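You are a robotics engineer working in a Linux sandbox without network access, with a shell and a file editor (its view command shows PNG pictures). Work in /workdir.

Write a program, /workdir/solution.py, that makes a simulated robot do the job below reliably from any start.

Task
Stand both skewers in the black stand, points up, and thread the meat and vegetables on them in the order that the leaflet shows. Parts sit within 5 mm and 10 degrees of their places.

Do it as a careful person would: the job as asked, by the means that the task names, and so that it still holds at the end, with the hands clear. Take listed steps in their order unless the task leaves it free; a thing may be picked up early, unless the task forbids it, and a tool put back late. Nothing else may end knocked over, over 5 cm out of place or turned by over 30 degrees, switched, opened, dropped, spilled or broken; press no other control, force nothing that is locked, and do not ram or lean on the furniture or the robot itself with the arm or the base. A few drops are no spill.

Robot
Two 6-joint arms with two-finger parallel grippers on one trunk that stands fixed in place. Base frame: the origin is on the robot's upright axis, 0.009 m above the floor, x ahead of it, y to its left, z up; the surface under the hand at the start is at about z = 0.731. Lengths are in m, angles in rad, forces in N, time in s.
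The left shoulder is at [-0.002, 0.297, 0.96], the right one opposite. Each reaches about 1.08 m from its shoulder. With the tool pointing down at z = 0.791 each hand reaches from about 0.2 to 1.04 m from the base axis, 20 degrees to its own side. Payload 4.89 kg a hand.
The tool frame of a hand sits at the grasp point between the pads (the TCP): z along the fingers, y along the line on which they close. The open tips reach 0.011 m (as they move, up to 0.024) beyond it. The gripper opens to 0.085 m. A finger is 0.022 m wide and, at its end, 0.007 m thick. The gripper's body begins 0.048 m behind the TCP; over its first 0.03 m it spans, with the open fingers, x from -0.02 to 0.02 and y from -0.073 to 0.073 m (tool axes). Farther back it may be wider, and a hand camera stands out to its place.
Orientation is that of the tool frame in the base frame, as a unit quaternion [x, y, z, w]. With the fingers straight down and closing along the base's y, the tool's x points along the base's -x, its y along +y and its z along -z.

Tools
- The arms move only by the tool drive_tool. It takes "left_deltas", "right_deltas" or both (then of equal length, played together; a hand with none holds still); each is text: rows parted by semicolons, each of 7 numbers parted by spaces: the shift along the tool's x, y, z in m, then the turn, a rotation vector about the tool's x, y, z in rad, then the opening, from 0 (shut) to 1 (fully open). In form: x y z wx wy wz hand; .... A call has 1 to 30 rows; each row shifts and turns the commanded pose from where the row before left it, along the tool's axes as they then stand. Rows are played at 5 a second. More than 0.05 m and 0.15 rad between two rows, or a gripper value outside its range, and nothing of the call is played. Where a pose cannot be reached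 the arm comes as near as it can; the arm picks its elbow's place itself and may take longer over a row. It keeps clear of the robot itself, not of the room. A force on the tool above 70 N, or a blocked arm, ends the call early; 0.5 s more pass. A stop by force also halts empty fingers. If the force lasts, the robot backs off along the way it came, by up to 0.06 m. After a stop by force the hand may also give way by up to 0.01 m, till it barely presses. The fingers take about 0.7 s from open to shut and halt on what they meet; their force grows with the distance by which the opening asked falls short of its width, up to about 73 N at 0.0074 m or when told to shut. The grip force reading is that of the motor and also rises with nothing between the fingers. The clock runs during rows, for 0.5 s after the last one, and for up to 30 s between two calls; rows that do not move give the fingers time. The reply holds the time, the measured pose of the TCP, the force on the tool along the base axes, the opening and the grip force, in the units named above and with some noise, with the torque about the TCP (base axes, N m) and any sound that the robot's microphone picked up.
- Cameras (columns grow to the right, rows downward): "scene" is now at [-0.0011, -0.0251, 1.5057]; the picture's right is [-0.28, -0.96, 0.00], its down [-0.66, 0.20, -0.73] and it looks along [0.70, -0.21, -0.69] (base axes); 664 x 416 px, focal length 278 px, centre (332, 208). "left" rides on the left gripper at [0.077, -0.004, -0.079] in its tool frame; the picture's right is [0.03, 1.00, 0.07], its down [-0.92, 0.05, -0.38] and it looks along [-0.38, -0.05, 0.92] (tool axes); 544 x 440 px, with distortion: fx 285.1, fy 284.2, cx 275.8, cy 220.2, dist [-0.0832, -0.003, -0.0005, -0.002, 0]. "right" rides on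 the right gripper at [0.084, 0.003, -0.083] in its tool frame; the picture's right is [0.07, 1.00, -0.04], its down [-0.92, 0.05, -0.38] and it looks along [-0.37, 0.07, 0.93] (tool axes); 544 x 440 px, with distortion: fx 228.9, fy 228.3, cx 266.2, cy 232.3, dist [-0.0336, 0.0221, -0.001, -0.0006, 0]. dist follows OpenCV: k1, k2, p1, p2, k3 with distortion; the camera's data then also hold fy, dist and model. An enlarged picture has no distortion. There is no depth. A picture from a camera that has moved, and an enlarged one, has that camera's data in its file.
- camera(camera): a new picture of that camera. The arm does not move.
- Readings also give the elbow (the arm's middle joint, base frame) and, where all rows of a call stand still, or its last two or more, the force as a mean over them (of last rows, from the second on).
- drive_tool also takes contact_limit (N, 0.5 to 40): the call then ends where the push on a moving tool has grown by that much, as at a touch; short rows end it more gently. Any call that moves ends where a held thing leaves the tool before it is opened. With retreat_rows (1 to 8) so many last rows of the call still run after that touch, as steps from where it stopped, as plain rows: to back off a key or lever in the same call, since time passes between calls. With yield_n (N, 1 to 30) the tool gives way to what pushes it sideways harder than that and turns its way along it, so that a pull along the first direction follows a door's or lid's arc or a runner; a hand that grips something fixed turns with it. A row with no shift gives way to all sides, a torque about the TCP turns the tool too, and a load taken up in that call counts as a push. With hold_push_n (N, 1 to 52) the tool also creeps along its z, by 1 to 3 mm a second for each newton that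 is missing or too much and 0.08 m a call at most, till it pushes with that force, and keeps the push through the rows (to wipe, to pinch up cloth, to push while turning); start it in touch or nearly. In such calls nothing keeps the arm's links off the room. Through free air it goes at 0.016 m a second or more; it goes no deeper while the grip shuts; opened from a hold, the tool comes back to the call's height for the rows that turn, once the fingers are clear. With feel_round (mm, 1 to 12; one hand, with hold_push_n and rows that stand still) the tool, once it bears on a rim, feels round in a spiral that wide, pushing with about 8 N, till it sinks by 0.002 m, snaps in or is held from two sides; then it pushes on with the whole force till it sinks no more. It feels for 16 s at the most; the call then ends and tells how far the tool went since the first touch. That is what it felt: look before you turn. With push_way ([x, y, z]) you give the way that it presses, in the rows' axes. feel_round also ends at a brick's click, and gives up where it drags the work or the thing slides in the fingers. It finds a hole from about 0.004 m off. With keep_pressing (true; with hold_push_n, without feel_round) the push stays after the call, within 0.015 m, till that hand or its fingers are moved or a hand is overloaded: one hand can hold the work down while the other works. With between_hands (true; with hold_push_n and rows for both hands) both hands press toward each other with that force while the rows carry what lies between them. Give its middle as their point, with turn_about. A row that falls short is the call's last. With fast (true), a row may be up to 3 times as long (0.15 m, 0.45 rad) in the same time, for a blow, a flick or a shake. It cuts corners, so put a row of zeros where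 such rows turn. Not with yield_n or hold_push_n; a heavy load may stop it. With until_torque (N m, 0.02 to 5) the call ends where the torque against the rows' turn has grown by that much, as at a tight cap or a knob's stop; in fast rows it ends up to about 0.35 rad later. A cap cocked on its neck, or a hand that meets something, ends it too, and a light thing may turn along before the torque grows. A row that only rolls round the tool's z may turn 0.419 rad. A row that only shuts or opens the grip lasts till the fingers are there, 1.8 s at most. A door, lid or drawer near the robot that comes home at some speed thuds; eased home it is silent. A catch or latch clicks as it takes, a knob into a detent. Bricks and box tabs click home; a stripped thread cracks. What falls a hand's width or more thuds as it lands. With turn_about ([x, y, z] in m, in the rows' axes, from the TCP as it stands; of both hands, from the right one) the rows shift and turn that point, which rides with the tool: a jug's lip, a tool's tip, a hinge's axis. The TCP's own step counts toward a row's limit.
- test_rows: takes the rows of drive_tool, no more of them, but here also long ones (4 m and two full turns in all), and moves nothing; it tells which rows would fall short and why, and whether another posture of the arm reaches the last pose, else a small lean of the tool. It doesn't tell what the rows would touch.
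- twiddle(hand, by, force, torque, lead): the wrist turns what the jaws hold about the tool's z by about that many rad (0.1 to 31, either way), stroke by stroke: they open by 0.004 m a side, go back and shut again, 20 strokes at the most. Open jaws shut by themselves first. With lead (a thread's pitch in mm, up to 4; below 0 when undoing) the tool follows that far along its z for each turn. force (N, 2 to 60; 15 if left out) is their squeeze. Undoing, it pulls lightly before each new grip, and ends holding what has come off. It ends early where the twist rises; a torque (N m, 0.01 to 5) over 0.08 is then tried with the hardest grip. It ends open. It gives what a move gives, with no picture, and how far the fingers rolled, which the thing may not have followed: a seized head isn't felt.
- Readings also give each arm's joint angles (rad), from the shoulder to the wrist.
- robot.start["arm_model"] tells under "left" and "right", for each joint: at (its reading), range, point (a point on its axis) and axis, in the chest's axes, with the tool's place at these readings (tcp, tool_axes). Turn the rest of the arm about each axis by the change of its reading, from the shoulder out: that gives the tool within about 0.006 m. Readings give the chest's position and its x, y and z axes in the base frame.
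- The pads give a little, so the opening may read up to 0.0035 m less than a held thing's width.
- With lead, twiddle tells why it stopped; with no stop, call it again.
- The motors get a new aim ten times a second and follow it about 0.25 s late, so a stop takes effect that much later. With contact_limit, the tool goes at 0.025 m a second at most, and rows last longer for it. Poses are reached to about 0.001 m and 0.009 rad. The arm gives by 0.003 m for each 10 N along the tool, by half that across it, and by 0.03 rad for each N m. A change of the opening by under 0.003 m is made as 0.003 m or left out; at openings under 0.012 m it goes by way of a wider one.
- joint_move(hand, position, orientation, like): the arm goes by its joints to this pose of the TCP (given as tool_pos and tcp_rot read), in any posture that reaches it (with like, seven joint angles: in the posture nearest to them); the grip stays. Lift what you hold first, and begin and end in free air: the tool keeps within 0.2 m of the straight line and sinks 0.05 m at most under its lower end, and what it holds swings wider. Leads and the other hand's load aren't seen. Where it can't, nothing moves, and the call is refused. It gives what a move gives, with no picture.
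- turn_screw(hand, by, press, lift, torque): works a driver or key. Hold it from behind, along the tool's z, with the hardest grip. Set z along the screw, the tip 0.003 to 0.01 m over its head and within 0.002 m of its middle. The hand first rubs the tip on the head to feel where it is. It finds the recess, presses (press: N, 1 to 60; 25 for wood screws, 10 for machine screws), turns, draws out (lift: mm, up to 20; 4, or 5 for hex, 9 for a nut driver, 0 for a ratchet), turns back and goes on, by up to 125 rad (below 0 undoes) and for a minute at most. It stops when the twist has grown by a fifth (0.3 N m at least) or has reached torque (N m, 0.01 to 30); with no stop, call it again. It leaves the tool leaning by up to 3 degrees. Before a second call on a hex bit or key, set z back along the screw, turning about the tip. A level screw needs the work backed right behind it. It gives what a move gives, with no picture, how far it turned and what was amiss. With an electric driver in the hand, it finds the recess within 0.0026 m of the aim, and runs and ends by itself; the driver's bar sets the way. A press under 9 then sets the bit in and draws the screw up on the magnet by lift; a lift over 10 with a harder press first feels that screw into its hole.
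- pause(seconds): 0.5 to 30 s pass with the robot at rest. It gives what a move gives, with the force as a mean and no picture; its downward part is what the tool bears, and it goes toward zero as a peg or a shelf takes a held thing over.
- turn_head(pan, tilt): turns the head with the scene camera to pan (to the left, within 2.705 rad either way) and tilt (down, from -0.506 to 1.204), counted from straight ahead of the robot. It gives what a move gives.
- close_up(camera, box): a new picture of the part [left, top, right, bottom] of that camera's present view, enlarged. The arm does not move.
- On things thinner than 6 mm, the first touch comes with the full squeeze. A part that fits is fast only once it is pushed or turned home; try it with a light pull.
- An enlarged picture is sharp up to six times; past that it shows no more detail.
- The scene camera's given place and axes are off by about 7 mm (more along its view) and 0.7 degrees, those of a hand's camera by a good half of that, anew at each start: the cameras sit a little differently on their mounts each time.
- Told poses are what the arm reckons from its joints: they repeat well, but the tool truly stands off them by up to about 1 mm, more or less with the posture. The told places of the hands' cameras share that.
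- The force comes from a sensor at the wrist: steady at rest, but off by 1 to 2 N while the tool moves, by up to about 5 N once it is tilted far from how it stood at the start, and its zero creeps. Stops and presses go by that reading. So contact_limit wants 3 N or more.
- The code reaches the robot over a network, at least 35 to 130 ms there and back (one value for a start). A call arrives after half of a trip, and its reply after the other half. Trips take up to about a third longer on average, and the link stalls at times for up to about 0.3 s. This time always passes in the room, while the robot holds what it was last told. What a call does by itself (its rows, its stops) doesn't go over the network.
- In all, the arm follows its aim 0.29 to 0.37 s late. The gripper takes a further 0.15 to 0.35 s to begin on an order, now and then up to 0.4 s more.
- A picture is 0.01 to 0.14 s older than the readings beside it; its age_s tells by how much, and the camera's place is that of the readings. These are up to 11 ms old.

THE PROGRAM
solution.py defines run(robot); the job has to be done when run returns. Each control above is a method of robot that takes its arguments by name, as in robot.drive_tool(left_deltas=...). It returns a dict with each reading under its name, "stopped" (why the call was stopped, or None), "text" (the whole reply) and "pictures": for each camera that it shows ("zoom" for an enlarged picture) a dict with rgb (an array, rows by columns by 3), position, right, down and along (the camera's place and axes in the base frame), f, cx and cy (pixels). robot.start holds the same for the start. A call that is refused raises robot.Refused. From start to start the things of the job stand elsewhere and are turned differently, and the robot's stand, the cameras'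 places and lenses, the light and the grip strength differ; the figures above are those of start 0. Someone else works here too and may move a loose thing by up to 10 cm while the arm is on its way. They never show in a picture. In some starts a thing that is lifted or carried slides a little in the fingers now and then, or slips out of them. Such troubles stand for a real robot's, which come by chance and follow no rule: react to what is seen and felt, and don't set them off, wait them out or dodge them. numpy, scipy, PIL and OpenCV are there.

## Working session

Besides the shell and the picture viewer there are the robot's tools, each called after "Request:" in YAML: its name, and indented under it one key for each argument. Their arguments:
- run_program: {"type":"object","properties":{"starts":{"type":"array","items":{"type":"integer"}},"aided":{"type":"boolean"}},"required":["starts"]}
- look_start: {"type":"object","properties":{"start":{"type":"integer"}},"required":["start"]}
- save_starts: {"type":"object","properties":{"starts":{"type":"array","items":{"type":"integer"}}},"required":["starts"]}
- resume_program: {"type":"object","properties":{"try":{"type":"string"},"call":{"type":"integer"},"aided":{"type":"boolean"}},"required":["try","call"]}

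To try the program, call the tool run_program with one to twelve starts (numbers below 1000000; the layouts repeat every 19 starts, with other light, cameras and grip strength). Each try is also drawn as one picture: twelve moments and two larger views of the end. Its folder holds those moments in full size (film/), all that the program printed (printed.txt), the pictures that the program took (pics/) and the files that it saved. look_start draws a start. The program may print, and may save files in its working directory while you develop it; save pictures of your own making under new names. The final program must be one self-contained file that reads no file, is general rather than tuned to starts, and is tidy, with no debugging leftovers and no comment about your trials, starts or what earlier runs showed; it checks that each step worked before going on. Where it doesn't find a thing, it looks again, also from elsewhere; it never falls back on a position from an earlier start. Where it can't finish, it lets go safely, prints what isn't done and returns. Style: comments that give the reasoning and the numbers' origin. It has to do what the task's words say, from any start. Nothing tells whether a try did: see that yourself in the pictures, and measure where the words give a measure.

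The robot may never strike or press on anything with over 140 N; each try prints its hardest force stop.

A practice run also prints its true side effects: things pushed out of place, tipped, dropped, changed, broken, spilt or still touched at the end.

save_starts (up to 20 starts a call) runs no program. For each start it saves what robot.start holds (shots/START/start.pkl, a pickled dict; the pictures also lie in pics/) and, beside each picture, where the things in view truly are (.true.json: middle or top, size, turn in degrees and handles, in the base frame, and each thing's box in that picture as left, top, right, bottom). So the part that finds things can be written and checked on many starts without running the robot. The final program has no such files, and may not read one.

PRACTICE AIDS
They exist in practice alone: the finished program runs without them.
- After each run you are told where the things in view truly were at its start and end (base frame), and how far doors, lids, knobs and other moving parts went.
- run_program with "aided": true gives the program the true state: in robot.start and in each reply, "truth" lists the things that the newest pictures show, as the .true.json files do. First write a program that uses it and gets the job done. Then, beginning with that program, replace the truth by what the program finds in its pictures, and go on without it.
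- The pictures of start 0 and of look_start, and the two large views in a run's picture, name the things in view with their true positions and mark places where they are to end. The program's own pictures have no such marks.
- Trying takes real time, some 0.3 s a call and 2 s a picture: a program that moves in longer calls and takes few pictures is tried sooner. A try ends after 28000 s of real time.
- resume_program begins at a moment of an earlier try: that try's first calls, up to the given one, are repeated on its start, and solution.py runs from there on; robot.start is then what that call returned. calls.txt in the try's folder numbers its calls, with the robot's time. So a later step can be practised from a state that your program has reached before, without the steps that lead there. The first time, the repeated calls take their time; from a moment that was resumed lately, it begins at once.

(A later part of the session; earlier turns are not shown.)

```bash
cd /workdir/dev/parts; cat 30_calib.py 40_fit.py 50_find.py
```

```text
# ---------------------------------------------------------------- setting the cameras right

def matched_features(views):
    """For each pair of views, the pixels at which both show the same detail."""
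    sift = cv2.SIFT_create(1200, contrastThreshold=0.03, enable_precise_upscale=True)
    found = []
    for view in views:
        grey = cv2.normalize(cv2.cvtColor(view.rgb, cv2.COLOR_RGB2GRAY), None, 0, 255, cv2.NORM_MINMAX)
        keys, descriptors = sift.detectAndCompute(grey, None)
        if len(keys) > 20:
            found.append((view, np.array([key.pt for key in keys]), descriptors))
    pairs = []
    for (a, in_a, of_a), (b, in_b, of_b) in itertools.combinations(found, 2):
        links = np.array([(best.queryIdx, best.trainIdx) for best, other in cv2.BFMatcher().knnMatch(of_a, of_b, 2)
                          if best.distance < 0.8 * other.distance], int).reshape(-1, 2)
        if len(links) < 10 or np.linalg.norm(a.pose.p - b.pose.p) < 0.1:
            continue
        in_a, in_b = in_a[links[:, 0]], in_b[links[:, 1]]
        points, gaps = crossing(a, in_a, b, in_b)
        # Even as told, the cameras' rays meet within 30 mm, and they meet beyond the fingers.
        sound = (gaps < 0.03) & (a.pose.inverse()(points)[:, 2] > 0.2) & (b.pose.inverse()(points)[:, 2] > 0.2)
        if sound.sum() >= 10:
            pairs.append((a, in_a[sound], b, in_b[sound]))
    return pairs


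def crossing(a, in_a, b, in_b):
    """Where the rays of two views pass each other, and by how much they miss."""
    ray_a, ray_b, base = a.rays(in_a), b.rays(in_b), b.pose.p - a.pose.p
    normal = np.cross(ray_a, ray_b)
    along = (np.cross(base, ray_b) * normal).sum(-1) / ((normal ** 2).sum(-1) + 1e-12)
    return a.pose.p + along[..., None] * ray_a, np.abs(unit(normal) @ base)


def correct_cameras(views, pairs):
    """Shift and turn each camera on its mount so that the matched rays meet.

    The unknowns are six for each camera, and three for each view, since the tool stands
    off its told place. They are small, so the misses are linear in them.
    """
    cameras = list(dict.fromkeys(view.camera for view in views))
    doubt = np.concatenate([([7 * MM] * 3 + [0.7 * DEG] * 3) * len(cameras), [0.4 * MM] * 3 * len(views)])
    slopes, misses = [], []
    for a, in_a, b, in_b in pairs:
        ray_a, ray_b, base = a.rays(in_a), b.rays(in_b), b.pose.p - a.pose.p
        normal, lever_a, lever_b = np.cross(ray_a, ray_b), np.cross(ray_b, base), np.cross(base, ray_a)
        pixel = np.hypot(np.linalg.norm(lever_a, axis=1) / a.f, np.linalg.norm(lever_b, axis=1) / b.f)
        slope = np.zeros((len(normal), len(doubt)))
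        for view, by_shift, by_turn in ((a, -normal, np.cross(ray_a, lever_a)), (b, normal, np.cross(ray_b, lever_b))):
            own, shared = 6 * len(cameras) + 3 * views.index(view), 6 * cameras.index(view.camera)
            slope[:, shared:shared + 6] += np.hstack([by_shift @ view.pose.m, by_turn @ view.pose.m])
            slope[:, own:own + 3] = by_shift
        slopes.append(slope / pixel[:, None] * doubt)
        misses.append(normal @ base / pixel)
    slopes, misses = np.vstack(slopes), np.concatenate(misses)
    errors = np.zeros(len(doubt))
    for tolerance in np.geomspace(10, 0.4, 25):  # pixels; wrong matches fade out as it shrinks
        weighted = slopes.T / (1 + ((misses + slopes @ errors) / tolerance) ** 2) ** 2
        errors = np.linalg.solve(weighted @ slopes + np.eye(len(doubt)), -weighted @ misses)
    for camera, error in zip(cameras, (errors * doubt)[:6 * len(cameras)].reshape(-1, 6)):
        camera.error = camera.error @ Pose(error[:3], rot(error[3:]))
# ---------------------------------------------------------------- fitting shapes to pictures

def sample(image, pixels):
    """The image's values at a two-dimensional array of pixels."""
    pixels = np.asarray(pixels, np.float32)
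    return cv2.remap(image, pixels[..., 0], pixels[..., 1], cv2.INTER_LINEAR, borderMode=cv2.BORDER_REPLICATE)


def outline(view, points, count):
    """Evenly spread points on the outline of a convex body, and its outward normals in the picture."""
    pixels = view.pixels(points)
    hull = cv2.convexHull(pixels.astype(np.float32), returnPoints=False)[:, 0]
    hull = np.append(hull, hull[0])
    sides = np.diff(pixels[hull], axis=0)
    run = np.append(0, np.cumsum(np.linalg.norm(sides, axis=1)))
    where = np.interp(np.linspace(0, run[-1], count, endpoint=False), run, np.arange(len(hull)))
    side, part = where.astype(int), (where % 1)[:, None]
    return (1 - part) * points[hull[side]] + part * points[hull[side + 1]], unit(sides[side, ::-1] * [1, -1])


def edges_near(view, image, points, normals, reach):
    """How far out from each point the image falls most steeply, and by how much within 2 pixels."""
    scale, pixels = view.scale(points.mean(0)), view.pixels(points)
    half = max(int(2 * reach * scale), 4)
    offsets = np.arange(-half - 2, half + 3) / 2
    profiles = sample(image, pixels[:, None] + offsets[:, None] * normals[:, None])
    falls = profiles[:, :-4] - profiles[:, 4:]
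    best = np.argmax((falls * (1 - 0.5 * np.linspace(-1, 1, 2 * half + 1) ** 2))[:, 1:-1], axis=1) + 1
    before, peak, after = (falls[np.arange(len(best)), best + i] for i in (-1, 0, 1))
    fine = np.clip((after - before) / np.maximum(2 * (2 * peak - before - after), 1e-9), -1, 1)
    return (best + fine - half) / 2 / scale, np.maximum(peak, 0) * view.shows(pixels, 2)


def fit_outline(shape, pose, sights, free, reach):
    """Move a convex shape till its outline lies on the edges of the pictures.

    sights are pairs of a view and an image that is about 1 higher on the thing than around it;
    free tells which of the shifts and turns (base axes) may change; reach is how far off the
    pose may be. Gives the pose and the share of its outline in view that has an edge on it.
    """
    size = np.abs(shape).max()
    ways = np.diag([1, 1, 1] + [1 / size] * 3)[np.flatnonzero(free)]
    for span in [*np.geomspace(reach, 1.5 * MM, 6), 1.5 * MM]:
        slopes, gaps, trust, slack, shown = [], [], [], [], 0
        for view, image in sights:
            points, normals = outline(view, pose(shape), 72 if size < 0.05 else 160)
            shown += view.shows(view.pixels(points)).sum()
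            gap, fall = edges_near(view, image, points, normals, span)
            moved = points + MM * (ways[:, None, :3] + np.cross(ways[:, None, 3:], points - pose.p))
            scale = view.scale(pose.p)
            slopes.append(((view.pixels(moved) - view.pixels(points)) * normals).sum(-1).T / (scale * MM))
            gaps.append(gap)
            trust.append(np.clip((fall - 0.08) / 0.12, 0, 1))
            slack.append(np.full(len(gap), np.hypot(0.6 * MM, 0.6 / scale)))  # the food is a little lumpy
        slopes, gaps, trust, slack = map(np.concatenate, (slopes, gaps, trust, slack))
        step = np.zeros(len(ways))
        for tolerance in (span, span / 2, span / 3, span / 3):
            weighted = slopes.T * trust / (1 + ((gaps - slopes @ step) / tolerance) ** 2)
            step = np.linalg.solve(weighted @ slopes + 0.05 * np.eye(len(ways)), weighted @ gaps)
        move = step @ ways
        pose = Pose(pose.p + move[:3], rot(move[3:]) @ pose.m)
    return pose, float(trust @ np.exp(-0.5 * ((gaps - slopes @ step) / slack) ** 2)) / max(shown, 50)


def best_fit(shape, guesses, sights, free, reach):
    """The best of fit_outline from several guesses."""
    return max((fit_outline(shape, guess, sights, free, reach) for guess in guesses),
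               key=lambda fit: fit[1], default=(None, 0.0))


def search_level(view, image, shape, z, turns, cell, count):
    """The likeliest poses of a convex shape at this height within reach, by the edges along its outline."""
    grid = np.stack(np.meshgrid(*(np.arange(*span, cell) for span in WITHIN_REACH), z, indexing="ij"), -1)[:, :, 0]
    seen = view.shows(view.pixels(grid))
    if seen.sum() < 100:
        return []
    crop = np.ix_(seen.any(1), seen.any(0))
    grid, seen = grid[crop], seen[crop]
    middle = grid[seen].mean(0)
    flat = sample(cv2.GaussianBlur(image, (0, 0), 0.5 * cell * view.scale(middle)), view.pixels(grid))
    falls = -np.array(np.gradient(flat)) * seen
    pad = int(3 * np.abs(shape).max() / cell) + 2
    falls = np.pad(falls / (np.hypot(*falls) + 0.04), ((0, 0), (pad, pad), (pad, pad)))  # any clear edge counts 1
    scores = np.zeros((len(turns), *seen.shape), np.float32)
    for score, turn in zip(scores, turns):
        rim = view.on_level(view.pixels(outline(view, Pose(middle, turn)(shape), 32)[0]), z) - middle
        normals = unit(np.cross(np.roll(rim, -1, 0) - np.roll(rim, 1, 0), UP))
        normals = (normals * np.sign((normals * rim).sum()) / len(rim)).astype(np.float32)
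        for (i, j), normal in zip(np.clip(np.rint(rim[:, :2] / cell).astype(int) + pad, 0, 2 * pad), normals):
            window = falls[:, i:i + seen.shape[0], j:j + seen.shape[1]]
            score += window[0] * normal[0] + window[1] * normal[1]
    best = scores.max(0)
    peaks = np.argwhere((best == cv2.dilate(best, np.ones((9, 9)))) & (best > 0.25))
    peaks = sorted(map(tuple, peaks), key=lambda peak: -best[peak])[:count]
    return [Pose(grid[i, j], turns[scores[:, i, j].argmax()]) for i, j in peaks]


def spins(period, step):
    return [rot(UP * angle * DEG) for angle in np.arange(-period / 2, period / 2, step)]
# ---------------------------------------------------------------- finding the things

SLIDE, SLIDE_AND_SPIN = (1, 1, 0, 0, 0, 0), (1, 1, 0, 0, 0, 1)
SKEWER_SHOWS = 0.3  # sight_skewer gives 0.5 or more for a skewer, and under 0.15 for the print behind it
ON_ITS_SIDE = [spin @ rot(LEFT * np.pi / 2) for spin in spins(180, 22.5)]


def hue_and_saturation(rgb):
    chroma = rgb @ REDNESS + 1j * (rgb @ [0, 0.866, -0.866])
    return np.angle(chroma, deg=True), np.abs(chroma) / (rgb.sum(-1) + 0.05)


def find_plate(view, plate, z, last_seen=None):
    """Poses that a flat thing may have, with x away from the robot, and how well each fits; the best first."""
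    sight = view.sight(plate.tint)
    guesses = search_level(*sight, plate.shape, z, spins(180, 4), 5 * MM, 8) + [last_seen]
    fits = [fit_outline(plate.shape, guess, [sight], SLIDE_AND_SPIN, 10 * MM) for guess in guesses if guess]
    return sorted(fits, key=lambda fit: -fit[1])


@dataclass(eq=False)
class Piece:
    kind: Kind
    pose: Pose
    score: float


def skin_match(view, kind, pose):
    """1 if the colour just inside this outline is the kind's, falling to 0 outside its ranges."""
    rim = outline(view, pose(kind.shape), 48)[0] - pose.p
    colours = sample(view.colours, view.pixels(pose.p + 0.87 * rim[None]))[0]
    skin = np.median(colours[np.argsort(colours @ kind.tint)[24:]], 0)  # the other half may be a cut face
    outside = [(value - np.clip(value, *limits)) / width
               for value, limits, width in zip(hue_and_saturation(skin), (kind.hue, kind.saturation), (8, 0.05))]
    return float(np.exp(-np.sum(np.square(outside))))


def upright_turns(kind):
    return spins(90, 30 if kind.square else 90)


def find_pieces(view, table, on_its_side):
    """Everything in this view that might be food."""
    found = []
    for kind in KINDS:
        turns, half = (ON_ITS_SIDE, kind.girth / 2) if on_its_side else (upright_turns(kind), kind.height / 2)
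        sight, free = view.sight(kind.tint), SLIDE_AND_SPIN if len(turns) > 1 else SLIDE
        for guess in search_level(*sight, kind.shape, table.z + LARGE_BOARD.top / 2 + half, turns, 2.5 * MM, 14):
            guess.p = view.on_level(view.pixels(guess.p), table.ground(guess.p) + half)
            if skin_match(view, kind, guess) > 0.2:
                pose, fit = fit_outline(kind.shape, guess, [sight], free, 4 * MM)
                found.append(Piece(kind, pose, fit * skin_match(view, kind, pose)))
    return found


def find_bore(view, kind, pose):
    """The way from a piece's middle to the mouth of its bore, and how clearly that shows (0 to 1)."""
    cell, line = 0.25 * MM, unit(view.pose.p - pose.p)
    plane = turn_onto(UP, line)[:, :2]
    steps = np.arange(-80, 81) * cell
    grid = np.stack(np.meshgrid(steps, steps), -1)
    mouth = kind.height / 2 - 1.5 * MM  # it shows where the rounded lip ends
    patch = sample(view.colours, view.pixels(pose.p + grid @ plane.T))
    radius = np.linalg.norm(grid, axis=-1)
    face = np.median(patch[radius < 11 * MM], 0)
    # The bore is darker than the face. In the middle, where one may see through it, it can be of any colour.
    darker = np.max(face - patch, -1) / (0.4 * face.max() + 1e-6)
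    shaded = np.where(radius < 4 * MM, np.abs(darker), darker)
    odd = np.clip(shaded + 2 * np.linalg.norm(unit(patch) - unit(face), axis=-1), 0, 1)
    near = radius[52:-52, 52:-52]
    disc, ring = near < 3.9 * MM, (near > 4.5 * MM) & (near < 7 * MM)
    response = cv2.filter2D(odd.astype(np.float32), -1, (disc / disc.sum() - ring / ring.sum()).astype(np.float32))
    response[radius > 0.95 * mouth] = 0
    peak = response > 0.9 * response.max()
    if not peak.any():
        return pose.axis, 0.0
    aside = plane @ grid[peak].mean(0) * (1 - mouth / np.linalg.norm(view.pose.p - pose.p))
    return unit(aside + line * np.sqrt(mouth ** 2 - aside @ aside)), float(response.max())


def ridges(image, columns):
    """From 0 to 1, how much each pixel is lighter, or darker, than both of those so many columns aside."""
    rises = [image - np.roll(image, shift, axis=1) for shift in (-columns, columns)]
    ridge = np.maximum(np.maximum(np.minimum(*rises), -np.maximum(*rises)), 0)
    return ridge / (ridge + 0.2)


def slide_to_handle(view, skewer, reach):
    """Slide a skewer along itself to where steel, brass and steel follow each other; and that contrast."""
    toward = view.pose.p - skewer.p
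    surface = HANDLE[2] * unit(toward - (toward @ skewer.axis) * skewer.axis)
    slides, run = np.arange(-reach, reach, 0.25 * MM), np.arange(-16, 163) * MM + MM / 2
    pixels = view.pixels(skewer.p + surface + (slides[:, None] + run)[..., None] * skewer.axis)
    colours = sample(view.colours, pixels)
    brass = np.clip(colours @ YELLOWNESS / (colours.sum(-1) + 0.1) / 0.2, 0, 1) * view.shows(pixels)
    handle = brass[:, (run > 0) & (run < 16 * MM)].mean(1)  # the guard may hide its upper half
    tang = brass[:, run < 0].mean(1)
    shaft = brass[:, run > GUARD[1]].reshape(len(slides), -1, 16).mean(2).max(1)  # its yellowest 16 mm
    best = np.argmax(handle - tang - 0.3 * shaft)
    return skewer + slides[best] * skewer.axis, float(handle[best] - max(tang[best], shaft[best]))


def find_skewers(view, z):
    """Scores and rough poses of skewers that lie at this height: a bright line from a brass patch."""
    hue, saturation = hue_and_saturation(view.colours)
    scale = view.scale(view.on_level(np.array(view.rgb.shape[1::-1]) / 2, z))
    brass = np.float32(np.minimum(saturation, 0.36) * ((hue > 24) & (hue < 65) & (view.colours[..., 0] > 0.4)))
    brass = cv2.GaussianBlur(brass, (0, 0), min(4 * MM * scale, 20))
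    seeds = np.argwhere((brass == cv2.dilate(brass, np.ones((15, 15)))) & (brass > 0.15))
    ways = np.array([level(angle * DEG) for angle in range(360)])
    along, across = np.arange(28, 165, 4) * MM, np.arange(-12, 13) * MM
    offsets = ways[:, None, None] * along[:, None] + np.cross(UP, ways)[:, None, None] * across[:, None, None]
    found = []
    for seed in sorted(seeds, key=lambda seed: -brass[tuple(seed)])[:12]:
        handle = view.on_level(seed[::-1], z)
        fan = sample(view.colours, view.pixels(handle + offsets.reshape(360, -1, 3))).reshape(offsets.shape)
        grey = np.clip(1.5 - 10 * hue_and_saturation(fan)[1], 0, 1)
        blue = fan[..., 2]  # steel outshines the wood most in blue
        steel = ((ridges(blue, 4) + ridges(blue, 2)) * grey).mean(-1) * grey.mean(-1) * (np.abs(across) < 8.5 * MM)
        way, line = np.unravel_index(steel.argmax(), steel.shape)
        shoulder = handle + np.cross(UP, ways[way]) * across[line] - ways[way] * HANDLE[1] / 2
        skewer, contrast = slide_to_handle(view, Pose(shoulder, turn_onto(UP, ways[way])), 20 * MM)
        if steel.max() > 0.2 and contrast > 0.3:
            found.append((float(steel.max()) * contrast, skewer))
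    return found


def close_sight(view, kind, place):
    """As View.sight, but with the onion's rings, glints and other gaps under 5 mm filled in."""
    size = 2 * int(2.5 * MM * view.scale(place)) + 1
    disc = cv2.getStructuringElement(cv2.MORPH_ELLIPSE, (size, size))
    return view, cv2.morphologyEx(view.sight(kind.tint)[1], cv2.MORPH_CLOSE, disc)


def facing_sight(view, kind, pose):
    """As View.sight. Seen along its bore, though, an aubergine is not dark but light."""
    along = angle_between(view.pose.p - pose.p, pose.axis) < 30 * DEG
    return view.sight(kind.tint - 2 * along * kind.tint.mean())


def measure_piece(views, kind, near):
    """A piece's whole pose from close views: its place from the outlines, its axis from the bore."""
    sights = [close_sight(view, kind, near) for view in views]

    def fitted(place, turns, reach):
        guesses = [Pose(place, turn) for turn in turns]
        return best_fit(kind.shape, guesses, sights, (1, 1, 1, 0, 0, len(turns) > 1), reach)

    pose, fit = fitted(near, upright_turns(kind), 8 * MM)
    for _ in range(2):
        bores = [way * clear for way, clear in (find_bore(view, kind, pose) for view in views) if clear > 0.4]
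        if not bores:  # no bore shows from above
            pose, fit = fitted(pose.p, ON_ITS_SIDE, 6 * MM)
            break
        lean = turn_onto(UP, np.sum(bores, 0))
        pose, fit = fitted(pose.p, [lean @ turn for turn in upright_turns(kind)], 3 * MM)
    return Piece(kind, pose, fit * skin_match(views[0], kind, pose))


def sight_skewer(view, skewer, reach, length):
    """The skewer, moved across the line of sight to where this view shows it; and how clearly it shows.

    The brass handle gives its place. The shaft gives only its direction, as the glint on it is off its middle.
    """
    aside, cell = unit(np.cross(skewer.axis, view.pose.p - skewer.p)), 0.25 * MM
    across = np.arange(-reach - 11 * MM, reach + 11 * MM, cell)

    def strip(run):
        return sample(view.colours, view.pixels(skewer(run[:, None] * UP)[:, None] + across[:, None] * aside))

    grip = np.arange(3, 18) * MM
    colours = cv2.GaussianBlur(strip(grip), (11, 1), 2)
    brass = np.clip(1 - 3 * colours[..., 2] / (colours.sum(-1) + 1e-3), 0, 1).mean(0)  # it has hardly any blue
    inner, outer = (int(edge / cell) for edge in (HANDLE[2] - MM, HANDLE[2] + MM))
    contrast = np.minimum(*(np.roll(brass, way * inner) - np.roll(brass, way * outer) for way in (-1, 1)))

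    run = np.arange(SHAFT[0] + 12 * MM, length, 2 * MM)
    light = cv2.GaussianBlur(strip(run)[..., 2], (21, 1), MM / cell)
    ridge = ridges(light, 14)
    lines = np.array(list(itertools.product(np.flatnonzero(np.abs(across) < reach), repeat=2)))
    share = (run - grip.mean()) / (length - grip.mean())
    columns = np.rint(lines[:, :1] * (1 - share) + lines[:, 1:] * share).astype(int)
    about = np.arange(-6, 7)
    scores = ridge[np.arange(len(run)), columns].mean(1) + contrast[lines[:, :1] + about].max(1)
    first, last = across[lines[scores > 0.985 * scores.max()]].mean(0)
    near = lines[scores.argmax(), 0] + about
    middle = across[near[contrast[near].argmax()]]
    low = skewer(grip.mean() * UP) + middle * aside
    high = skewer(length * UP) + (middle + last - first) * aside
    log('  plane', view.camera.name, middle / MM, (first - middle) / MM, (last - first) / MM, contrast[near].max(), scores.max())  #dbg
    return pose_with(turn_onto(skewer.axis, high - low) @ skewer.m, grip.mean() * UP, low), float(scores.max())


def skewer_plane(view, skewer, length):
    """The plane through the camera and a skewer, as a point and a normal."""
    for reach in (20 * MM, 5 * MM):
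        skewer, clear = sight_skewer(view, skewer, reach, length)
    if clear < SKEWER_SHOWS:
        raise Setback("the skewer is not where it should be")
    return view.pose.p, unit(np.cross(skewer.axis, skewer.p - view.pose.p))


def skewer_in_planes(skewer, planes):
    """The skewer, moved onto the line in which two planes meet."""
    points, normals = map(np.array, zip(*planes))
    axis = unit(np.cross(*normals))
    shift = np.linalg.lstsq(normals, ((points - skewer.p) * normals).sum(1), rcond=None)[0]
    return Pose(skewer.p + shift, turn_onto(skewer.axis, axis * np.sign(axis @ skewer.axis)) @ skewer.m)
```

```bash
cd /workdir/dev/parts; cat 60_table.py 70_plan.py
```

```text
# ---------------------------------------------------------------- what is on the table

SAME_PLACE = 22 * MM  # the middles of two pieces, or of two handles, are farther apart than this
LIKELY = 0.42         # food scores more than this, shadows and stains less


@dataclass(eq=False)
class Block:
    """An upright prism under this pose: a rectangle with the half sizes core, grown by a radius."""
    pose: Pose
    radius: float
    core: tuple = (0, 0)

    def beside(self, points):
        beyond = np.abs(self.pose.inverse()(points)[..., :2]) - self.core
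        return np.linalg.norm(np.maximum(beyond, 0), axis=-1) - self.radius


def hand_balls(opening):
    """Rows of x, y, z (tool axes) and radius of balls that cover the gripper and its camera."""
    half = opening / 2 / MM
    tip = 24 - 57 + np.sqrt(57 ** 2 - (half - 5) ** 2)  # the fingers swing on 57 mm links
    finger = [(x, half + 3.5, tip - back, 3.5) for x in (-9, 0, 9) for back in (2, 10, 19, 28, 37)]
    finger += [(0, half + 5, tip - 28, 11), (0, half + 10, tip - 48, 15), (0, 54, -60, 20), (0, 22, -62, 21)]
    body = [(0, 0, -z, 42) for z in (100, 135, 170, 205)] + [(80, 0, -98, 27), (-42, 0, -100, 24)]
    return MM * np.vstack([finger, np.multiply(finger, [1, -1, 1, 1]), body])


class Table:
    """Where the things were last seen, and how far the job has come."""
    LEAFLET_LEAN, LEAFLET_TOP = 30 * DEG, 0.27

    def __init__(self):
        self.z = 0.731  # as the task gives it, until it is measured
        self.plates = {}
        self.leaflet_feet = (WITHIN_REACH[1], [WITHIN_REACH[0][1]] * 2)  # x as a function of y
        self.skewers = []  # those that still lie
        self.pieces = []   # every guess, so one place may be listed as several kinds
        self.stacks = {}   # for each socket that holds a skewer, the pieces on it

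    def socket(self, side):
        return self.plates[STAND](SOCKETS[side])

    def point(self, side):
        return self.socket(side) + UP * SHAFT[1]

    def seat(self, side):
        """Where the next piece comes to rest."""
        return self.socket(side) + UP * (GUARD[1] + sum(kind.height for kind in self.stacks[side]))

    def plate_blocks(self):
        return [Block(pose + UP * plate.top, plate.corner, plate.core) for plate, pose in self.plates.items()]

    def ground(self, place):
        return max([self.z] + [block.pose.p[2] for block in self.plate_blocks() if block.beside(place) < 0])

    def settled(self, piece):
        """A measured piece made to lie exactly on its surface, which is known better than it was seen."""
        kind, pose = piece.kind, piece.pose
        if angle_between(pose.axis, UP) < 9 * DEG:  # on a board's edge a piece leans by twice that or more
            pose = Pose(pose.p, turn_onto(pose.axis, UP) @ pose.m)
        foot = pose(kind.shape)[:, 2].min()
        drop = min((foot - self.ground(pose.p + kind.radius * spin[0]) for spin in spins(360, 45)), key=abs)
        return Piece(kind, pose + -drop * UP if abs(drop) < 7 * MM else pose, piece.score)

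    def before_leaflets(self, points):
        x, y, z = np.moveaxis(points, -1, 0)
        before = np.interp(y, *self.leaflet_feet) - x
        return before * np.cos(self.LEAFLET_LEAN) + (z - self.z) * np.sin(self.LEAFLET_LEAN)

    def trace_leaflets(self, pairs):
        """Find the leaflets' lower edge from the details of their print that two views share."""
        found = [points[gaps < 1.5 * MM] for points, gaps in itertools.starmap(crossing, pairs)]
        x, y, z = np.vstack(found).T
        feet = x - (z - self.z) * np.tan(self.LEAFLET_LEAN)
        printed = (z > self.z + 0.05) & (z < self.z + self.LEAFLET_TOP) & (feet < WITHIN_REACH[0][1] + 0.1)
        stations = np.arange(*WITHIN_REACH[1], 0.01)
        line = []
        for station in stations:
            gaps = np.where(printed, np.abs(y - station), np.inf)
            nearest = np.argsort(gaps)[:40]
            line.append(np.median(feet[nearest]) if gaps[nearest[10]] < 0.1 else WITHIN_REACH[0][1] + 0.1)
        self.leaflet_feet = (stations, line)

    def in_sight(self, view, place):
        """Whether a place on the table is in this view, with no food on a skewer in front of it."""
        if not view.shows(view.pixels(place), 0.02 * view.scale(place)):
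            return False
        for side in self.stacks:
            column = view.pixels(np.linspace(self.socket(side), self.seat(side), 20))
            if np.linalg.norm(column - view.pixels(place), axis=1).min() < 0.032 * view.scale(self.seat(side)):
                return False
        return True

    def note_plates(self, view, plates):
        """Take each plate's best fit that lies on the open table; the large board comes before the small."""
        for plate in plates:
            self.plates.pop(plate, None)
        for plate in plates:
            for pose, fit in find_plate(view, plate, self.z):
                if fit > 0.3 and self.ground(pose.p) == self.z and self.before_leaflets(pose.p) > 0.03:
                    self.plates[plate] = pose
                    break

    def note_skewers(self, views):
        self.skewers, wanted = [], len(SOCKETS) - len(self.stacks)
        found = [guess for view in views if wanted for guess in find_skewers(view, self.z + SKEWER_ON_REST)
                 if self.in_sight(view, guess[1].p) and self.before_leaflets(at_height(guess[1].p, self.z)) > 0]
        for _, skewer in sorted(found, key=lambda guess: -guess[0]):
            # The rest's wood can pass for brass, and a shaft that crosses it for another skewer.
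            twice = any(apart(other.inverse()(skewer([UP * GUARD[1], UP * 0.12])), UP).max() < 12 * MM
                        for other in self.skewers)
            if not twice and len(self.skewers) < wanted:
                log('skewer seen', _, skewer.p, skewer.axis)  #dbg
                self.skewers.append(skewer)

    def note_pieces(self, views, fallen_too):
        """What these views cannot show is remembered."""
        self.pieces = [piece for piece in self.pieces if not any(self.in_sight(view, piece.pose.p) for view in views)]
        for view, on_its_side in itertools.product(views, {False, fallen_too}):
            self.pieces += [piece for piece in find_pieces(view, self, on_its_side) if piece.score > 0.25
                            and self.in_sight(view, piece.pose.p) and self.before_leaflets(piece.pose.p) > 0.015]

    def forget(self, place):
        self.pieces = [piece for piece in self.pieces if apart(piece.pose.p, place) > SAME_PLACE]

    def free_spots(self):
        """Places on the boards, those farthest from other food first."""
        spots = [self.plates[board]([x, y, board.top]) for board in (LARGE_BOARD, SMALL_BOARD) if board in self.plates
                 for x, y in itertools.product(*np.outer(board.core - 0.03, np.linspace(-1, 1, 4)))]
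        taken = [piece.pose.p for piece in self.pieces if piece.score > LIKELY]
        return sorted(spots, key=lambda spot: -min((apart(spot, place) for place in taken), default=0))

    def blocks(self, but=None):
        """All that the hand has to keep off, but for the piece, skewer or socket that it works on."""
        blocks = self.plate_blocks() + [Block(Pose(self.z * UP), np.inf)]
        if REST in self.plates:  # its two bars
            blocks += [Block(self.plates[REST] @ Pose(MM * np.array([0, y, 31])), 6 * MM, (45 * MM, 0))
                       for y in (-73, 73)]
        for side in range(len(SOCKETS)):
            blocks.append(Block(Pose(self.socket(side)), 12 * MM))
            if side in self.stacks and side != but:
                blocks += [Block(Pose(self.seat(side)), AUBERGINE.radius + 2 * MM),
                           Block(Pose(self.point(side)), SHAFT[2] + 4 * MM)]
        for skewer in self.skewers:
            if not (isinstance(but, Pose) and apart(skewer.p, but.p) < SAME_PLACE):
                blocks += [Block(Pose(skewer(UP * (low + high) / 2) + UP * radius, rot(UP * bearing(skewer.axis))),
                                 MM, ((high - low) / 2, radius)) for low, high, radius in (TANG, HANDLE, GUARD, SHAFT)]
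        for piece in self.pieces:
            if piece.score > LIKELY and not (isinstance(but, Piece) and apart(piece.pose.p, but.pose.p) < SAME_PLACE):
                top = piece.pose(piece.kind.shape)[:, 2].max()
                blocks.append(Block(Pose(at_height(piece.pose.p, top + 2 * MM)), piece.kind.radius + MM))
        return blocks

    def room(self, arm, pose, opening, blocks):
        """The least gap around the hand and the wrist. Heights are known better, so gaps above count fourfold."""
        balls = hand_balls(opening)
        points = np.vstack([pose(balls[:, :3]), arm.posture(pose)[1]])
        radii = np.append(balls[:, 3], [0.062] * 4)
        gaps = [np.maximum(self.before_leaflets(points), points[:, 2] - self.z - self.LEAFLET_TOP) - radii]
        for block in blocks:
            above = points[:, 2] - block.pose.p[2]
            direct = np.hypot(np.maximum(block.beside(points), 0), np.maximum(above, 0))
            gaps.append(np.maximum(direct - radii, 4 * (above - radii)))
        return np.min(gaps)
# ---------------------------------------------------------------- choosing how to hold things

# At this tilt a skewer passes in front of the hand's camera, and the wrist stays 40 mm over the table.
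FOOD_TILT = 49 * DEG
PAD_CORNER = MM * np.array([-9, 0, 21])     # 2.5 mm inside the pads' lowest corner at that tilt
PAD_MIDDLE = MM * np.array([-3, 0, 15])     # a shaft through here runs across the whole pad
CAMERA_EDGE = MM * np.array([97, 0, -82])   # where the camera's housing comes nearest to a skewer
SHAFT_GRIP = GUARD[1] + 24 * MM             # the pads just clear the guard
TRAVEL = 0.34                               # over the table: the skewers' points, a piece, and 0.05 of sinking
SKEWER_TRAVEL = TRAVEL + 0.06               # a held skewer hangs so much lower than a piece
TIGHT, ROOMY = 1.5 * MM, 8 * MM


@dataclass(eq=False)
class Visit:
    """A pose of the hand among the things, reached straight down from a gate above them."""
    arm: Arm
    pose: Pose
    gate: Pose
    opening: float
    cost: float

    @property
    def winding(self):
        """Which way the wrist is wound. With the camera on top it is near one of its two stops."""
        return round(self.arm.posture(self.pose)[0][6] / np.pi)


def cheapest(visits):
    return min(filter(None, visits), key=lambda visit: visit.cost, default=None)


def visit(table, arm, pose, opening, blocks, cost=0.0, height=TRAVEL):
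    """The visit to this pose, dearer where it is tight or far; None if it cannot be made."""
    if not arm.posture(pose):
        return None
    room = table.room(arm, pose, opening, blocks)
    if room < TIGHT:
        return None
    inward = arm.inward(pose.p)
    for drawn_in in (0, 0.04):
        gate = Pose(at_height(pose.p, table.z + height) + drawn_in * inward, pose.m)
        # The pose has to stay in reach when a last look shifts it a little.
        spare = [Pose(pose.p - 5 * MM * inward, rot(UP * turn * DEG) @ pose.m) for turn in (-2, 2)]
        if arm.reaches(gate, pose, *spare):
            slant = [Pose(p, pose.m) for p in np.linspace(pose.p, gate.p, 5)] if drawn_in else []
            if all(arm.posture(step) and table.room(arm, step, opening, blocks) > TIGHT for step in slant):
                stretch = max(0.9 - arm.posture(gate)[0][3], 0)
                return Visit(arm, pose, gate, opening, cost + max(ROOMY - room, 0) / MM + 5 * stretch + 50 * drawn_in)
    return None


def width_between_pads(piece, axes):
    shape = piece.kind.shape
    return piece.kind.girth + np.ptp(piece.pose(shape) @ axes[:, 1]) - np.ptp(shape[:, 0])


def downward(axes):
    """Down, as nearly as the plane of the pads allows."""
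    return unit(np.cross(np.cross(UP, axes[:, 1]), axes[:, 1]))


def holds_on_piece(table, arm, piece, tilt):
    """Visits that put the pads on a piece's sides, the hand at this tilt against its bore."""
    kind, blocks = piece.kind, table.blocks(but=piece)
    for flip, degrees in itertools.product((0, np.pi), range(0, 360, 10)):
        frame = piece.pose.m @ rot(AHEAD * flip)
        axes = frame @ hand_axes(degrees * DEG, tilt)
        if axes[2, 2] > -0.6 or abs(axes[2, 1]) > 0.45:  # the hand, or one finger, would be too low
            continue
        # A square piece taken across its corners may turn and come loose.
        askew = abs((degrees + 45) % 90 - 45) / 4 * kind.square + 12 * abs(axes[2, 1])
        sideways = 1.5 * (1 - unit(piece.pose.p - arm.base) @ axes[:, 2])
        # The pads' lower corner goes 5 mm over the piece's foot, but no deeper than keeps its middle on them.
        down = -frame[:, 2] if frame[2, 2] > 0.7 else downward(axes)
        depth = min((kind.shape @ (down @ frame)).max() - 5 * MM, 11 * MM)
        corner = PAD_CORNER * [np.clip(-2 * down @ axes[:, 0], -1, 1), 1, 1]
        for higher, play in itertools.product((0, 4 * MM, 9 * MM), (14 * MM, 8 * MM)):
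            pose = pose_with(axes, corner, piece.pose.p + (depth - higher) * down)
            cost = askew + sideways + 20 * higher / kind.height + (14 * MM - play) / (4 * MM)
            found = visit(table, arm, pose, width_between_pads(piece, axes) + play, blocks, cost)
            yield found
            if not arm.posture(pose) or found and found.cost < cost + 1.5:
                break


def upright_grip(tool, piece):
    """A piece's pose in the tool's frame, its z taken as the end of the bore that is nearer the camera."""
    grip = tool.inverse() @ piece
    return grip if grip.axis @ CAMERA_EDGE > 0 else Pose(grip.p, grip.m @ rot(AHEAD * np.pi))


def righting(grip):
    """The hand's axes that make the held thing stand upright, with the fingers heading straight ahead."""
    return rot(-UP * bearing(grip.m[2])) @ grip.m.T


def way_onto_skewer(table, hold, side, kind, grip):
    """The visit that sets a piece from this hold on its seat; grip is the piece's pose in the tool's frame."""
    axes, blocks = righting(grip), table.blocks(but=side)
    corner, camera = (np.array([PAD_CORNER, CAMERA_EDGE]) - grip.p) @ axes.T
    # Where the pads stand out under the piece, it is let go a little higher and slides home.
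    place = table.seat(side) + UP * max(kind.height / 2, 4 * MM - corner[2])
    if camera[0] > -2 * SHAFT[2] and place[2] + camera[2] < table.point(side)[2] + 0.03:
        return None
    normal = bearing(table.plates[STAND].m[:, 0])
    ways = [visit(table, hold.arm, pose_with(rot(UP * (normal + degrees * DEG)) @ axes, grip.p, place),
                  kind.girth + 14 * MM, blocks, abs(degrees) / 15) for degrees in range(-80, 81, 5)]
    for way in filter(None, ways):  # a lightly held piece creeps while the wrist rolls it over
        way.cost += 3 * abs(way.winding - hold.winding)
    return cheapest(ways)


def best_hold(table, arms, piece, side):
    """The best hold from which a piece can go straight onto this skewer."""
    holds = []
    for arm in arms:
        dearest_first = sorted(filter(None, holds_on_piece(table, arm, piece, FOOD_TILT)), key=lambda hold: -hold.cost)
        for hold in {hold.winding: hold for hold in dearest_first}.values():
            way = way_onto_skewer(table, hold, side, piece.kind, upright_grip(hold.pose, piece.pose))
            if way:
                hold.cost += way.cost
                holds.append(hold)
    return cheapest(holds)


def detour(table, arms, piece, side):
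    """The two visits that take a piece anyhow and set it down on a board so that best_hold finds a way."""
    holds = [cheapest(holds_on_piece(table, arm, piece, tilt))
             for arm in arms for tilt in (0, FOOD_TILT / 2, FOOD_TILT, np.pi / 2, np.pi - FOOD_TILT)]
    kind, pose, blocks = piece.kind, piece.pose, table.blocks(but=piece)
    laid = turn_onto(pose.axis, UP) @ pose.m if pose.axis[2] > 0.7 else pose.m
    for spot, degrees in itertools.product(table.free_spots()[:10], sorted(range(-180, 180, 30), key=abs)):
        axes = rot(UP * degrees * DEG) @ laid
        there = Pose(spot - UP * (kind.shape @ axes[2]).min(), axes)
        ways = {visit(table, hold.arm, there @ pose.inverse() @ hold.pose, hold.opening, blocks, hold.cost): hold
                for hold in holds if hold}
        way = cheapest(ways)
        onward = way and best_hold(table, arms, Piece(kind, there, piece.score), side)
        if onward and table.room(onward.arm, onward.pose, onward.opening, blocks) > 3 * TIGHT:
            return ways[way], way
    raise Setback(f"the {kind.name} cannot be taken")


def hold_on_skewer(table, arm, skewer):
    """The visit that takes a lying skewer by its shaft, the fingers slanting toward the handle.

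    At 45 degrees to the shaft, the hand is as steep when the skewer stands as when it lies.
    Off its rest the shaft lies low, and is taken nearer the pads' corner.
    """
    axes = hand_axes(bearing(-skewer.axis), 45 * DEG - np.arcsin(skewer.axis[2]) / 2)
    return cheapest(visit(table, arm, pose_with(axes, point, skewer(UP * (SHAFT_GRIP + along))), 24 * MM,
                          table.blocks(but=skewer), 3 * shallow + along / (2 * MM), SKEWER_TRAVEL)
                    for shallow, point in enumerate(np.linspace(PAD_MIDDLE, PAD_CORNER, 3)) for along in (0, 15 * MM))


def way_into_socket(table, arm, side, grip):
    """The visit that seats a held skewer. The hand comes from the side, so the head sees the other way across."""
    axes, blocks, socket = righting(grip), table.blocks(but=side), table.socket(side)
    turns = {degrees: rot(UP * (bearing(socket) - arm.side * degrees * DEG)) for degrees in range(35, 100, 5)}
    return cheapest(visit(table, arm, pose_with(turn @ axes, grip.p, socket), 34 * MM, blocks,
                          abs(degrees - 80) / 10, SKEWER_TRAVEL) for degrees, turn in turns.items())
```

```bash
cd /workdir/dev/parts; cat 75_look.py 78_held.py
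```

```text
# ---------------------------------------------------------------- looking about

# The views for setting a hand's camera right. They see the same place with different parts of the
# picture and rolled both ways, which tells a shift of the camera from a turn. In degrees: heading,
# tilt and roll of the line of sight, how far the camera is turned from it, and then the distance.
SETTING_VIEWS = ((-30, 55, 0, 30, 20, 0.7), (0, 40, -70, -30, 20, 0.38), (0, 40, -70, 30, -25, 0.38),
                 (-30, 40, -140, -30, 20, 0.45), (30, 25, -140, -30, -25, 0.38), (30, 55, 0, -30, 20, 0.7),
                 (0, 40, 70, 30, 20, 0.38), (0, 40, 70, -30, -25, 0.38), (-30, 25, 140, 30, -25, 0.38))
CAMERA_PITCH = 22 * DEG  # a hand's camera looks toward the fingers by this much
MIDDLE = np.mean(WITHIN_REACH, axis=1)


class Lookout:
    """The robot, and the ways in which it keeps its picture of the table up to date."""

    def __init__(self, robot):
        self.robot = robot
        self.arms = [Arm(robot, "right"), Arm(robot, "left")]
        self.head = Camera(robot, "scene")
        self.table = Table()

    def rise(self, arm, height=TRAVEL):
        """Straight up, or drawn in as far as the arm's reach asks."""
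        top = Pose(at_height(arm.aim.p, self.table.z + height), arm.aim.m)
        if arm.aim.p[2] < top.p[2] - 0.01:
            tops = [top + drawn_in * arm.inward(top.p) for drawn_in in (0, 0.04, 0.08)]
            arm.move(next(filter(arm.posture, tops), top), step=0.02)

    def park(self, but=None):
        """Take the hands up, and out of the head's view and each other's way."""
        for arm in self.arms:
            home = Pose(np.array([0.4, 0.55, 1.1] if arm.side > 0 else [0.32, -0.8, 1.1]), hand_axes(0, 0, 0))
            if arm is not but and apart(arm.aim.p, home.p) > 0.01:
                self.rise(arm)
                arm.swing(home)

    def views_from_above(self, place, radius):
        """Two pictures of a place by the nearer hand's camera, the second from 0.16 m nearer."""
        arm = min(self.arms, key=lambda arm: apart(arm.base, place))
        over = at_height(place, self.table.z + TRAVEL)
        for drawn_in, degrees in itertools.product((0, 0.08, 0.16), (10, 30)):
            heading = bearing(place - arm.base) - arm.side * degrees * DEG  # straight out, the wrist is at its stop
            poses = [Pose(over - (drawn_in + back) * level(heading), hand_axes(heading, FOOD_TILT))
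                     for back in (0.16, 0)]
            if arm.reaches(*poses):
                self.park(but=arm)
                for pose in poses:
                    arm.swing(pose)
                    arm.jaws(arm.FULLY_OPEN)
                    yield arm.camera.look(place, radius)
                return

    def views_of_all(self):
        for y in np.arange(WITHIN_REACH[1][0] + 0.2, WITHIN_REACH[1][1] - 0.1, 0.2):
            yield from self.views_from_above(np.array([MIDDLE[0], y, self.table.z]), 0.25)

    def locate_stand(self, views):
        """Take the stand's pose from the first of these views that shows it."""
        table = self.table
        last_seen = table.plates.get(STAND)
        for view in views:
            # The fingers are black too, so a fit counts a tenth less for each 0.1 m that the stand would have moved.
            stand, fit = max(find_plate(view, STAND, table.z, last_seen), default=(None, 0),
                             key=lambda fit: fit[1] - apart(fit[0].p, (last_seen or fit[0]).p))
            if stand: log('stand by', view.camera.name, fit, (stand.p - (last_seen or stand).p) / MM, truth=('stand', stand.p + UP * 0.018))  #dbg
            if fit > 0.4:  # they may also hide half of it
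                table.plates[STAND] = stand
                return stand
        raise Setback("the stand is not in sight")

    def check_stand(self, arm):
        """Measure the stand with the hand that is to work on it, so that this arm's errors cancel."""
        old = self.table.plates[STAND]
        new = self.locate_stand(camera.look(old.p, radius) for camera, radius in ((arm.camera, 0.14), (self.head, 0.25)))
        if apart(old(SOCKETS), new(SOCKETS)).max() > 10 * MM:
            raise Setback("the stand has been moved")

    def setting_views(self, arm):
        target = self.table.plates[STAND].p + [0.15, 0.12 * arm.side, 0.09]  # between stand and leaflets
        self.park(but=arm)
        for heading, tilt, roll, aside, down, distance in SETTING_VIEWS:
            sight = hand_axes(bearing(target - arm.base) - arm.side * heading * DEG, tilt * DEG, -arm.side * roll * DEG)
            axes = sight @ rot(AHEAD * arm.side * aside * DEG) @ rot(LEFT * (CAMERA_PITCH + down * DEG))
            pose = pose_with(axes, arm.camera.mount.p, target - distance * sight[:, 2])
            with contextlib.suppress(Setback):  # some may be out of reach; the others suffice
                arm.swing(pose)
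                arm.move(pose)  # so that it stands quite still
                yield arm.camera.look(target, 0.2)

    def get_ready(self):
        """Try the grippers, set the cameras right, and measure the table's height and where the leaflets stand."""
        table = self.table
        self.park()
        for arm in self.arms:
            arm.jaws(0, rest=8)
            arm.strength = arm.feel()
            arm.jaws(arm.FULLY_OPEN)
        self.robot.turn_head(pan=-0.2, tilt=0.75)  # toward MIDDLE
        stand = self.locate_stand(itertools.chain([self.head.look([*MIDDLE, table.z], 1)], self.views_of_all()))
        self.park()
        views = [self.head.look(stand.p - 0.08 * AHEAD, 0.2), self.head.look(stand.p + [0.17, 0, 0.13], 0.28)]
        hand_views = [view for arm in self.arms for view in self.setting_views(arm)]
        pairs = matched_features(views + hand_views)
        if len(pairs) < 10:
            raise Setback("the cameras see too little to be set right")
        correct_cameras(views + hand_views, pairs)
        sights = [view.sight(STAND.tint) for view in hand_views]
        stand, fit = fit_outline(STAND.shape, self.locate_stand(views), sights, (1, 1, 1, 0, 0, 1), 25 * MM)
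        log('ready', fit, stand.p, len(pairs), len(hand_views), [a.strength for a in self.arms], [c.error.p / MM for c in (self.head, *(a.camera for a in self.arms))], truth=('stand', stand.p + UP * 0.018))  #dbg
        if fit < 0.5:
            raise Setback("the cameras do not agree on where the stand is")
        table.plates[STAND], table.z = stand, stand.p[2]
        table.trace_leaflets(pairs)

    def survey(self, thorough):
        """Look over the whole table, since things may have been moved; if thorough, with the hands' cameras too."""
        table = self.table
        self.park()
        wide = self.head.look([*MIDDLE, table.z], 0.38)
        views = [self.head.look([MIDDLE[0], MIDDLE[1] + aside, table.z], 0.2) for aside in (0.45, 0, -0.45)]
        if thorough:
            views += self.views_of_all()
            self.park()
        stand = self.locate_stand([wide, *views])
        table.note_plates(wide, (REST, LARGE_BOARD, SMALL_BOARD))
        close = self.head.look(stand.p + 0.1 * UP, 0.13)
        for side in SIDES:
            if not table.stacks.get(side):
                table.stacks.pop(side, None)
                if sight_skewer(close, Pose(table.socket(side)), 4 * MM, 0.19)[1] > SKEWER_SHOWS:
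                    table.stacks[side] = []
        table.note_skewers(views)
        table.note_pieces(views, fallen_too=thorough)
        keep('survey', wide=wide, parts=views, table=table, stack=close)  #dbg
# ---------------------------------------------------------------- things in the hand

class HeldSkewer:
    """A skewer between the pads; hold is the visit that took it, grip its pose in the tool's frame."""

    def __init__(self, hold, pose):
        self.hold, self.arm, self.grip = hold, hold.arm, hold.arm.pose.inverse() @ pose

    def in_hand(self):
        return abs(self.arm.width - 2 * SHAFT[2]) < 2 * MM


class HeldPiece:
    """A piece between the pads. Slides are measured against a first picture, so that errors of seeing cancel."""

    def __init__(self, hold, kind, pose):
        self.hold, self.arm, self.kind = hold, hold.arm, kind
        self.grip = self.first_grip = upright_grip(self.arm.pose, pose)
        self.grip.p[1] = 0  # the pads have pushed it into the middle
        self.first_sight = self.sight()
        if not self.first_sight or apart(self.grip.inverse()(self.first_sight[0]), UP) > 4 * MM:
            raise Setback(f"the {kind.name} is not well between the fingers")

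    def sight(self):
        """Its middle and the way of its bore as they look, in the tool's frame; None if it is not there."""
        kind, tool = self.kind, self.arm.pose
        held = tool @ self.grip
        view = self.arm.camera.look(held.p, 0.04)
        forward = unit(np.cross(tool.m[:, 1], view.pose.p - held.p))
        pose, fit = best_fit(kind.shape, [held + slide * MM * forward for slide in (0, -4, 4, -8, 8)],
                             [facing_sight(view, kind, held)], (1, 1, 1, 0, 0, kind.square), 4 * MM)
        keep('sight', view=view, tool=tool, grip=self.grip, kind=kind.name, pose=pose, fit=fit)  #dbg
        log('  sight', fit, held.inverse()(pose.p) / MM)  #dbg
        middle = tool.inverse()(pose.p)
        if fit < 0.3 or np.linalg.norm(middle - self.first_grip.p) > 20 * MM:  # empty fingers give 0.15
            return None
        return middle, find_bore(view, kind, pose)[0] @ tool.m

    def in_hand(self):
        return self.arm.feel() > self.arm.TOUCH or bool(self.sight())

    def has_slid(self):
        """Measure the grip anew; tells whether it has changed by more than the measuring errs."""
        sight, old = self.sight(), self.grip
        if not sight:
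            raise Setback(f"the {self.kind.name} has slipped from the fingers")
        # Flat pads let it slide only in their plane, and tip only about the line on which they close.
        shift = (sight[0] - self.first_sight[0]) * [1, 0, 1]
        tip = np.arcsin(np.cross(self.first_sight[1], sight[1])[1])
        self.grip = Pose(self.first_grip.p + shift, rot(LEFT * tip * (abs(tip) > 12 * DEG)) @ self.first_grip.m)
        log('in hand', old.inverse()(self.grip.p) / MM, tip / DEG, self.arm.squeeze, truth=(self.kind.name, self.arm.pose(self.grip.p)))  #dbg
        return np.linalg.norm(self.grip.p - old.p) > 4.5 * MM or angle_between(self.grip.axis, old.axis) > 12 * DEG
```

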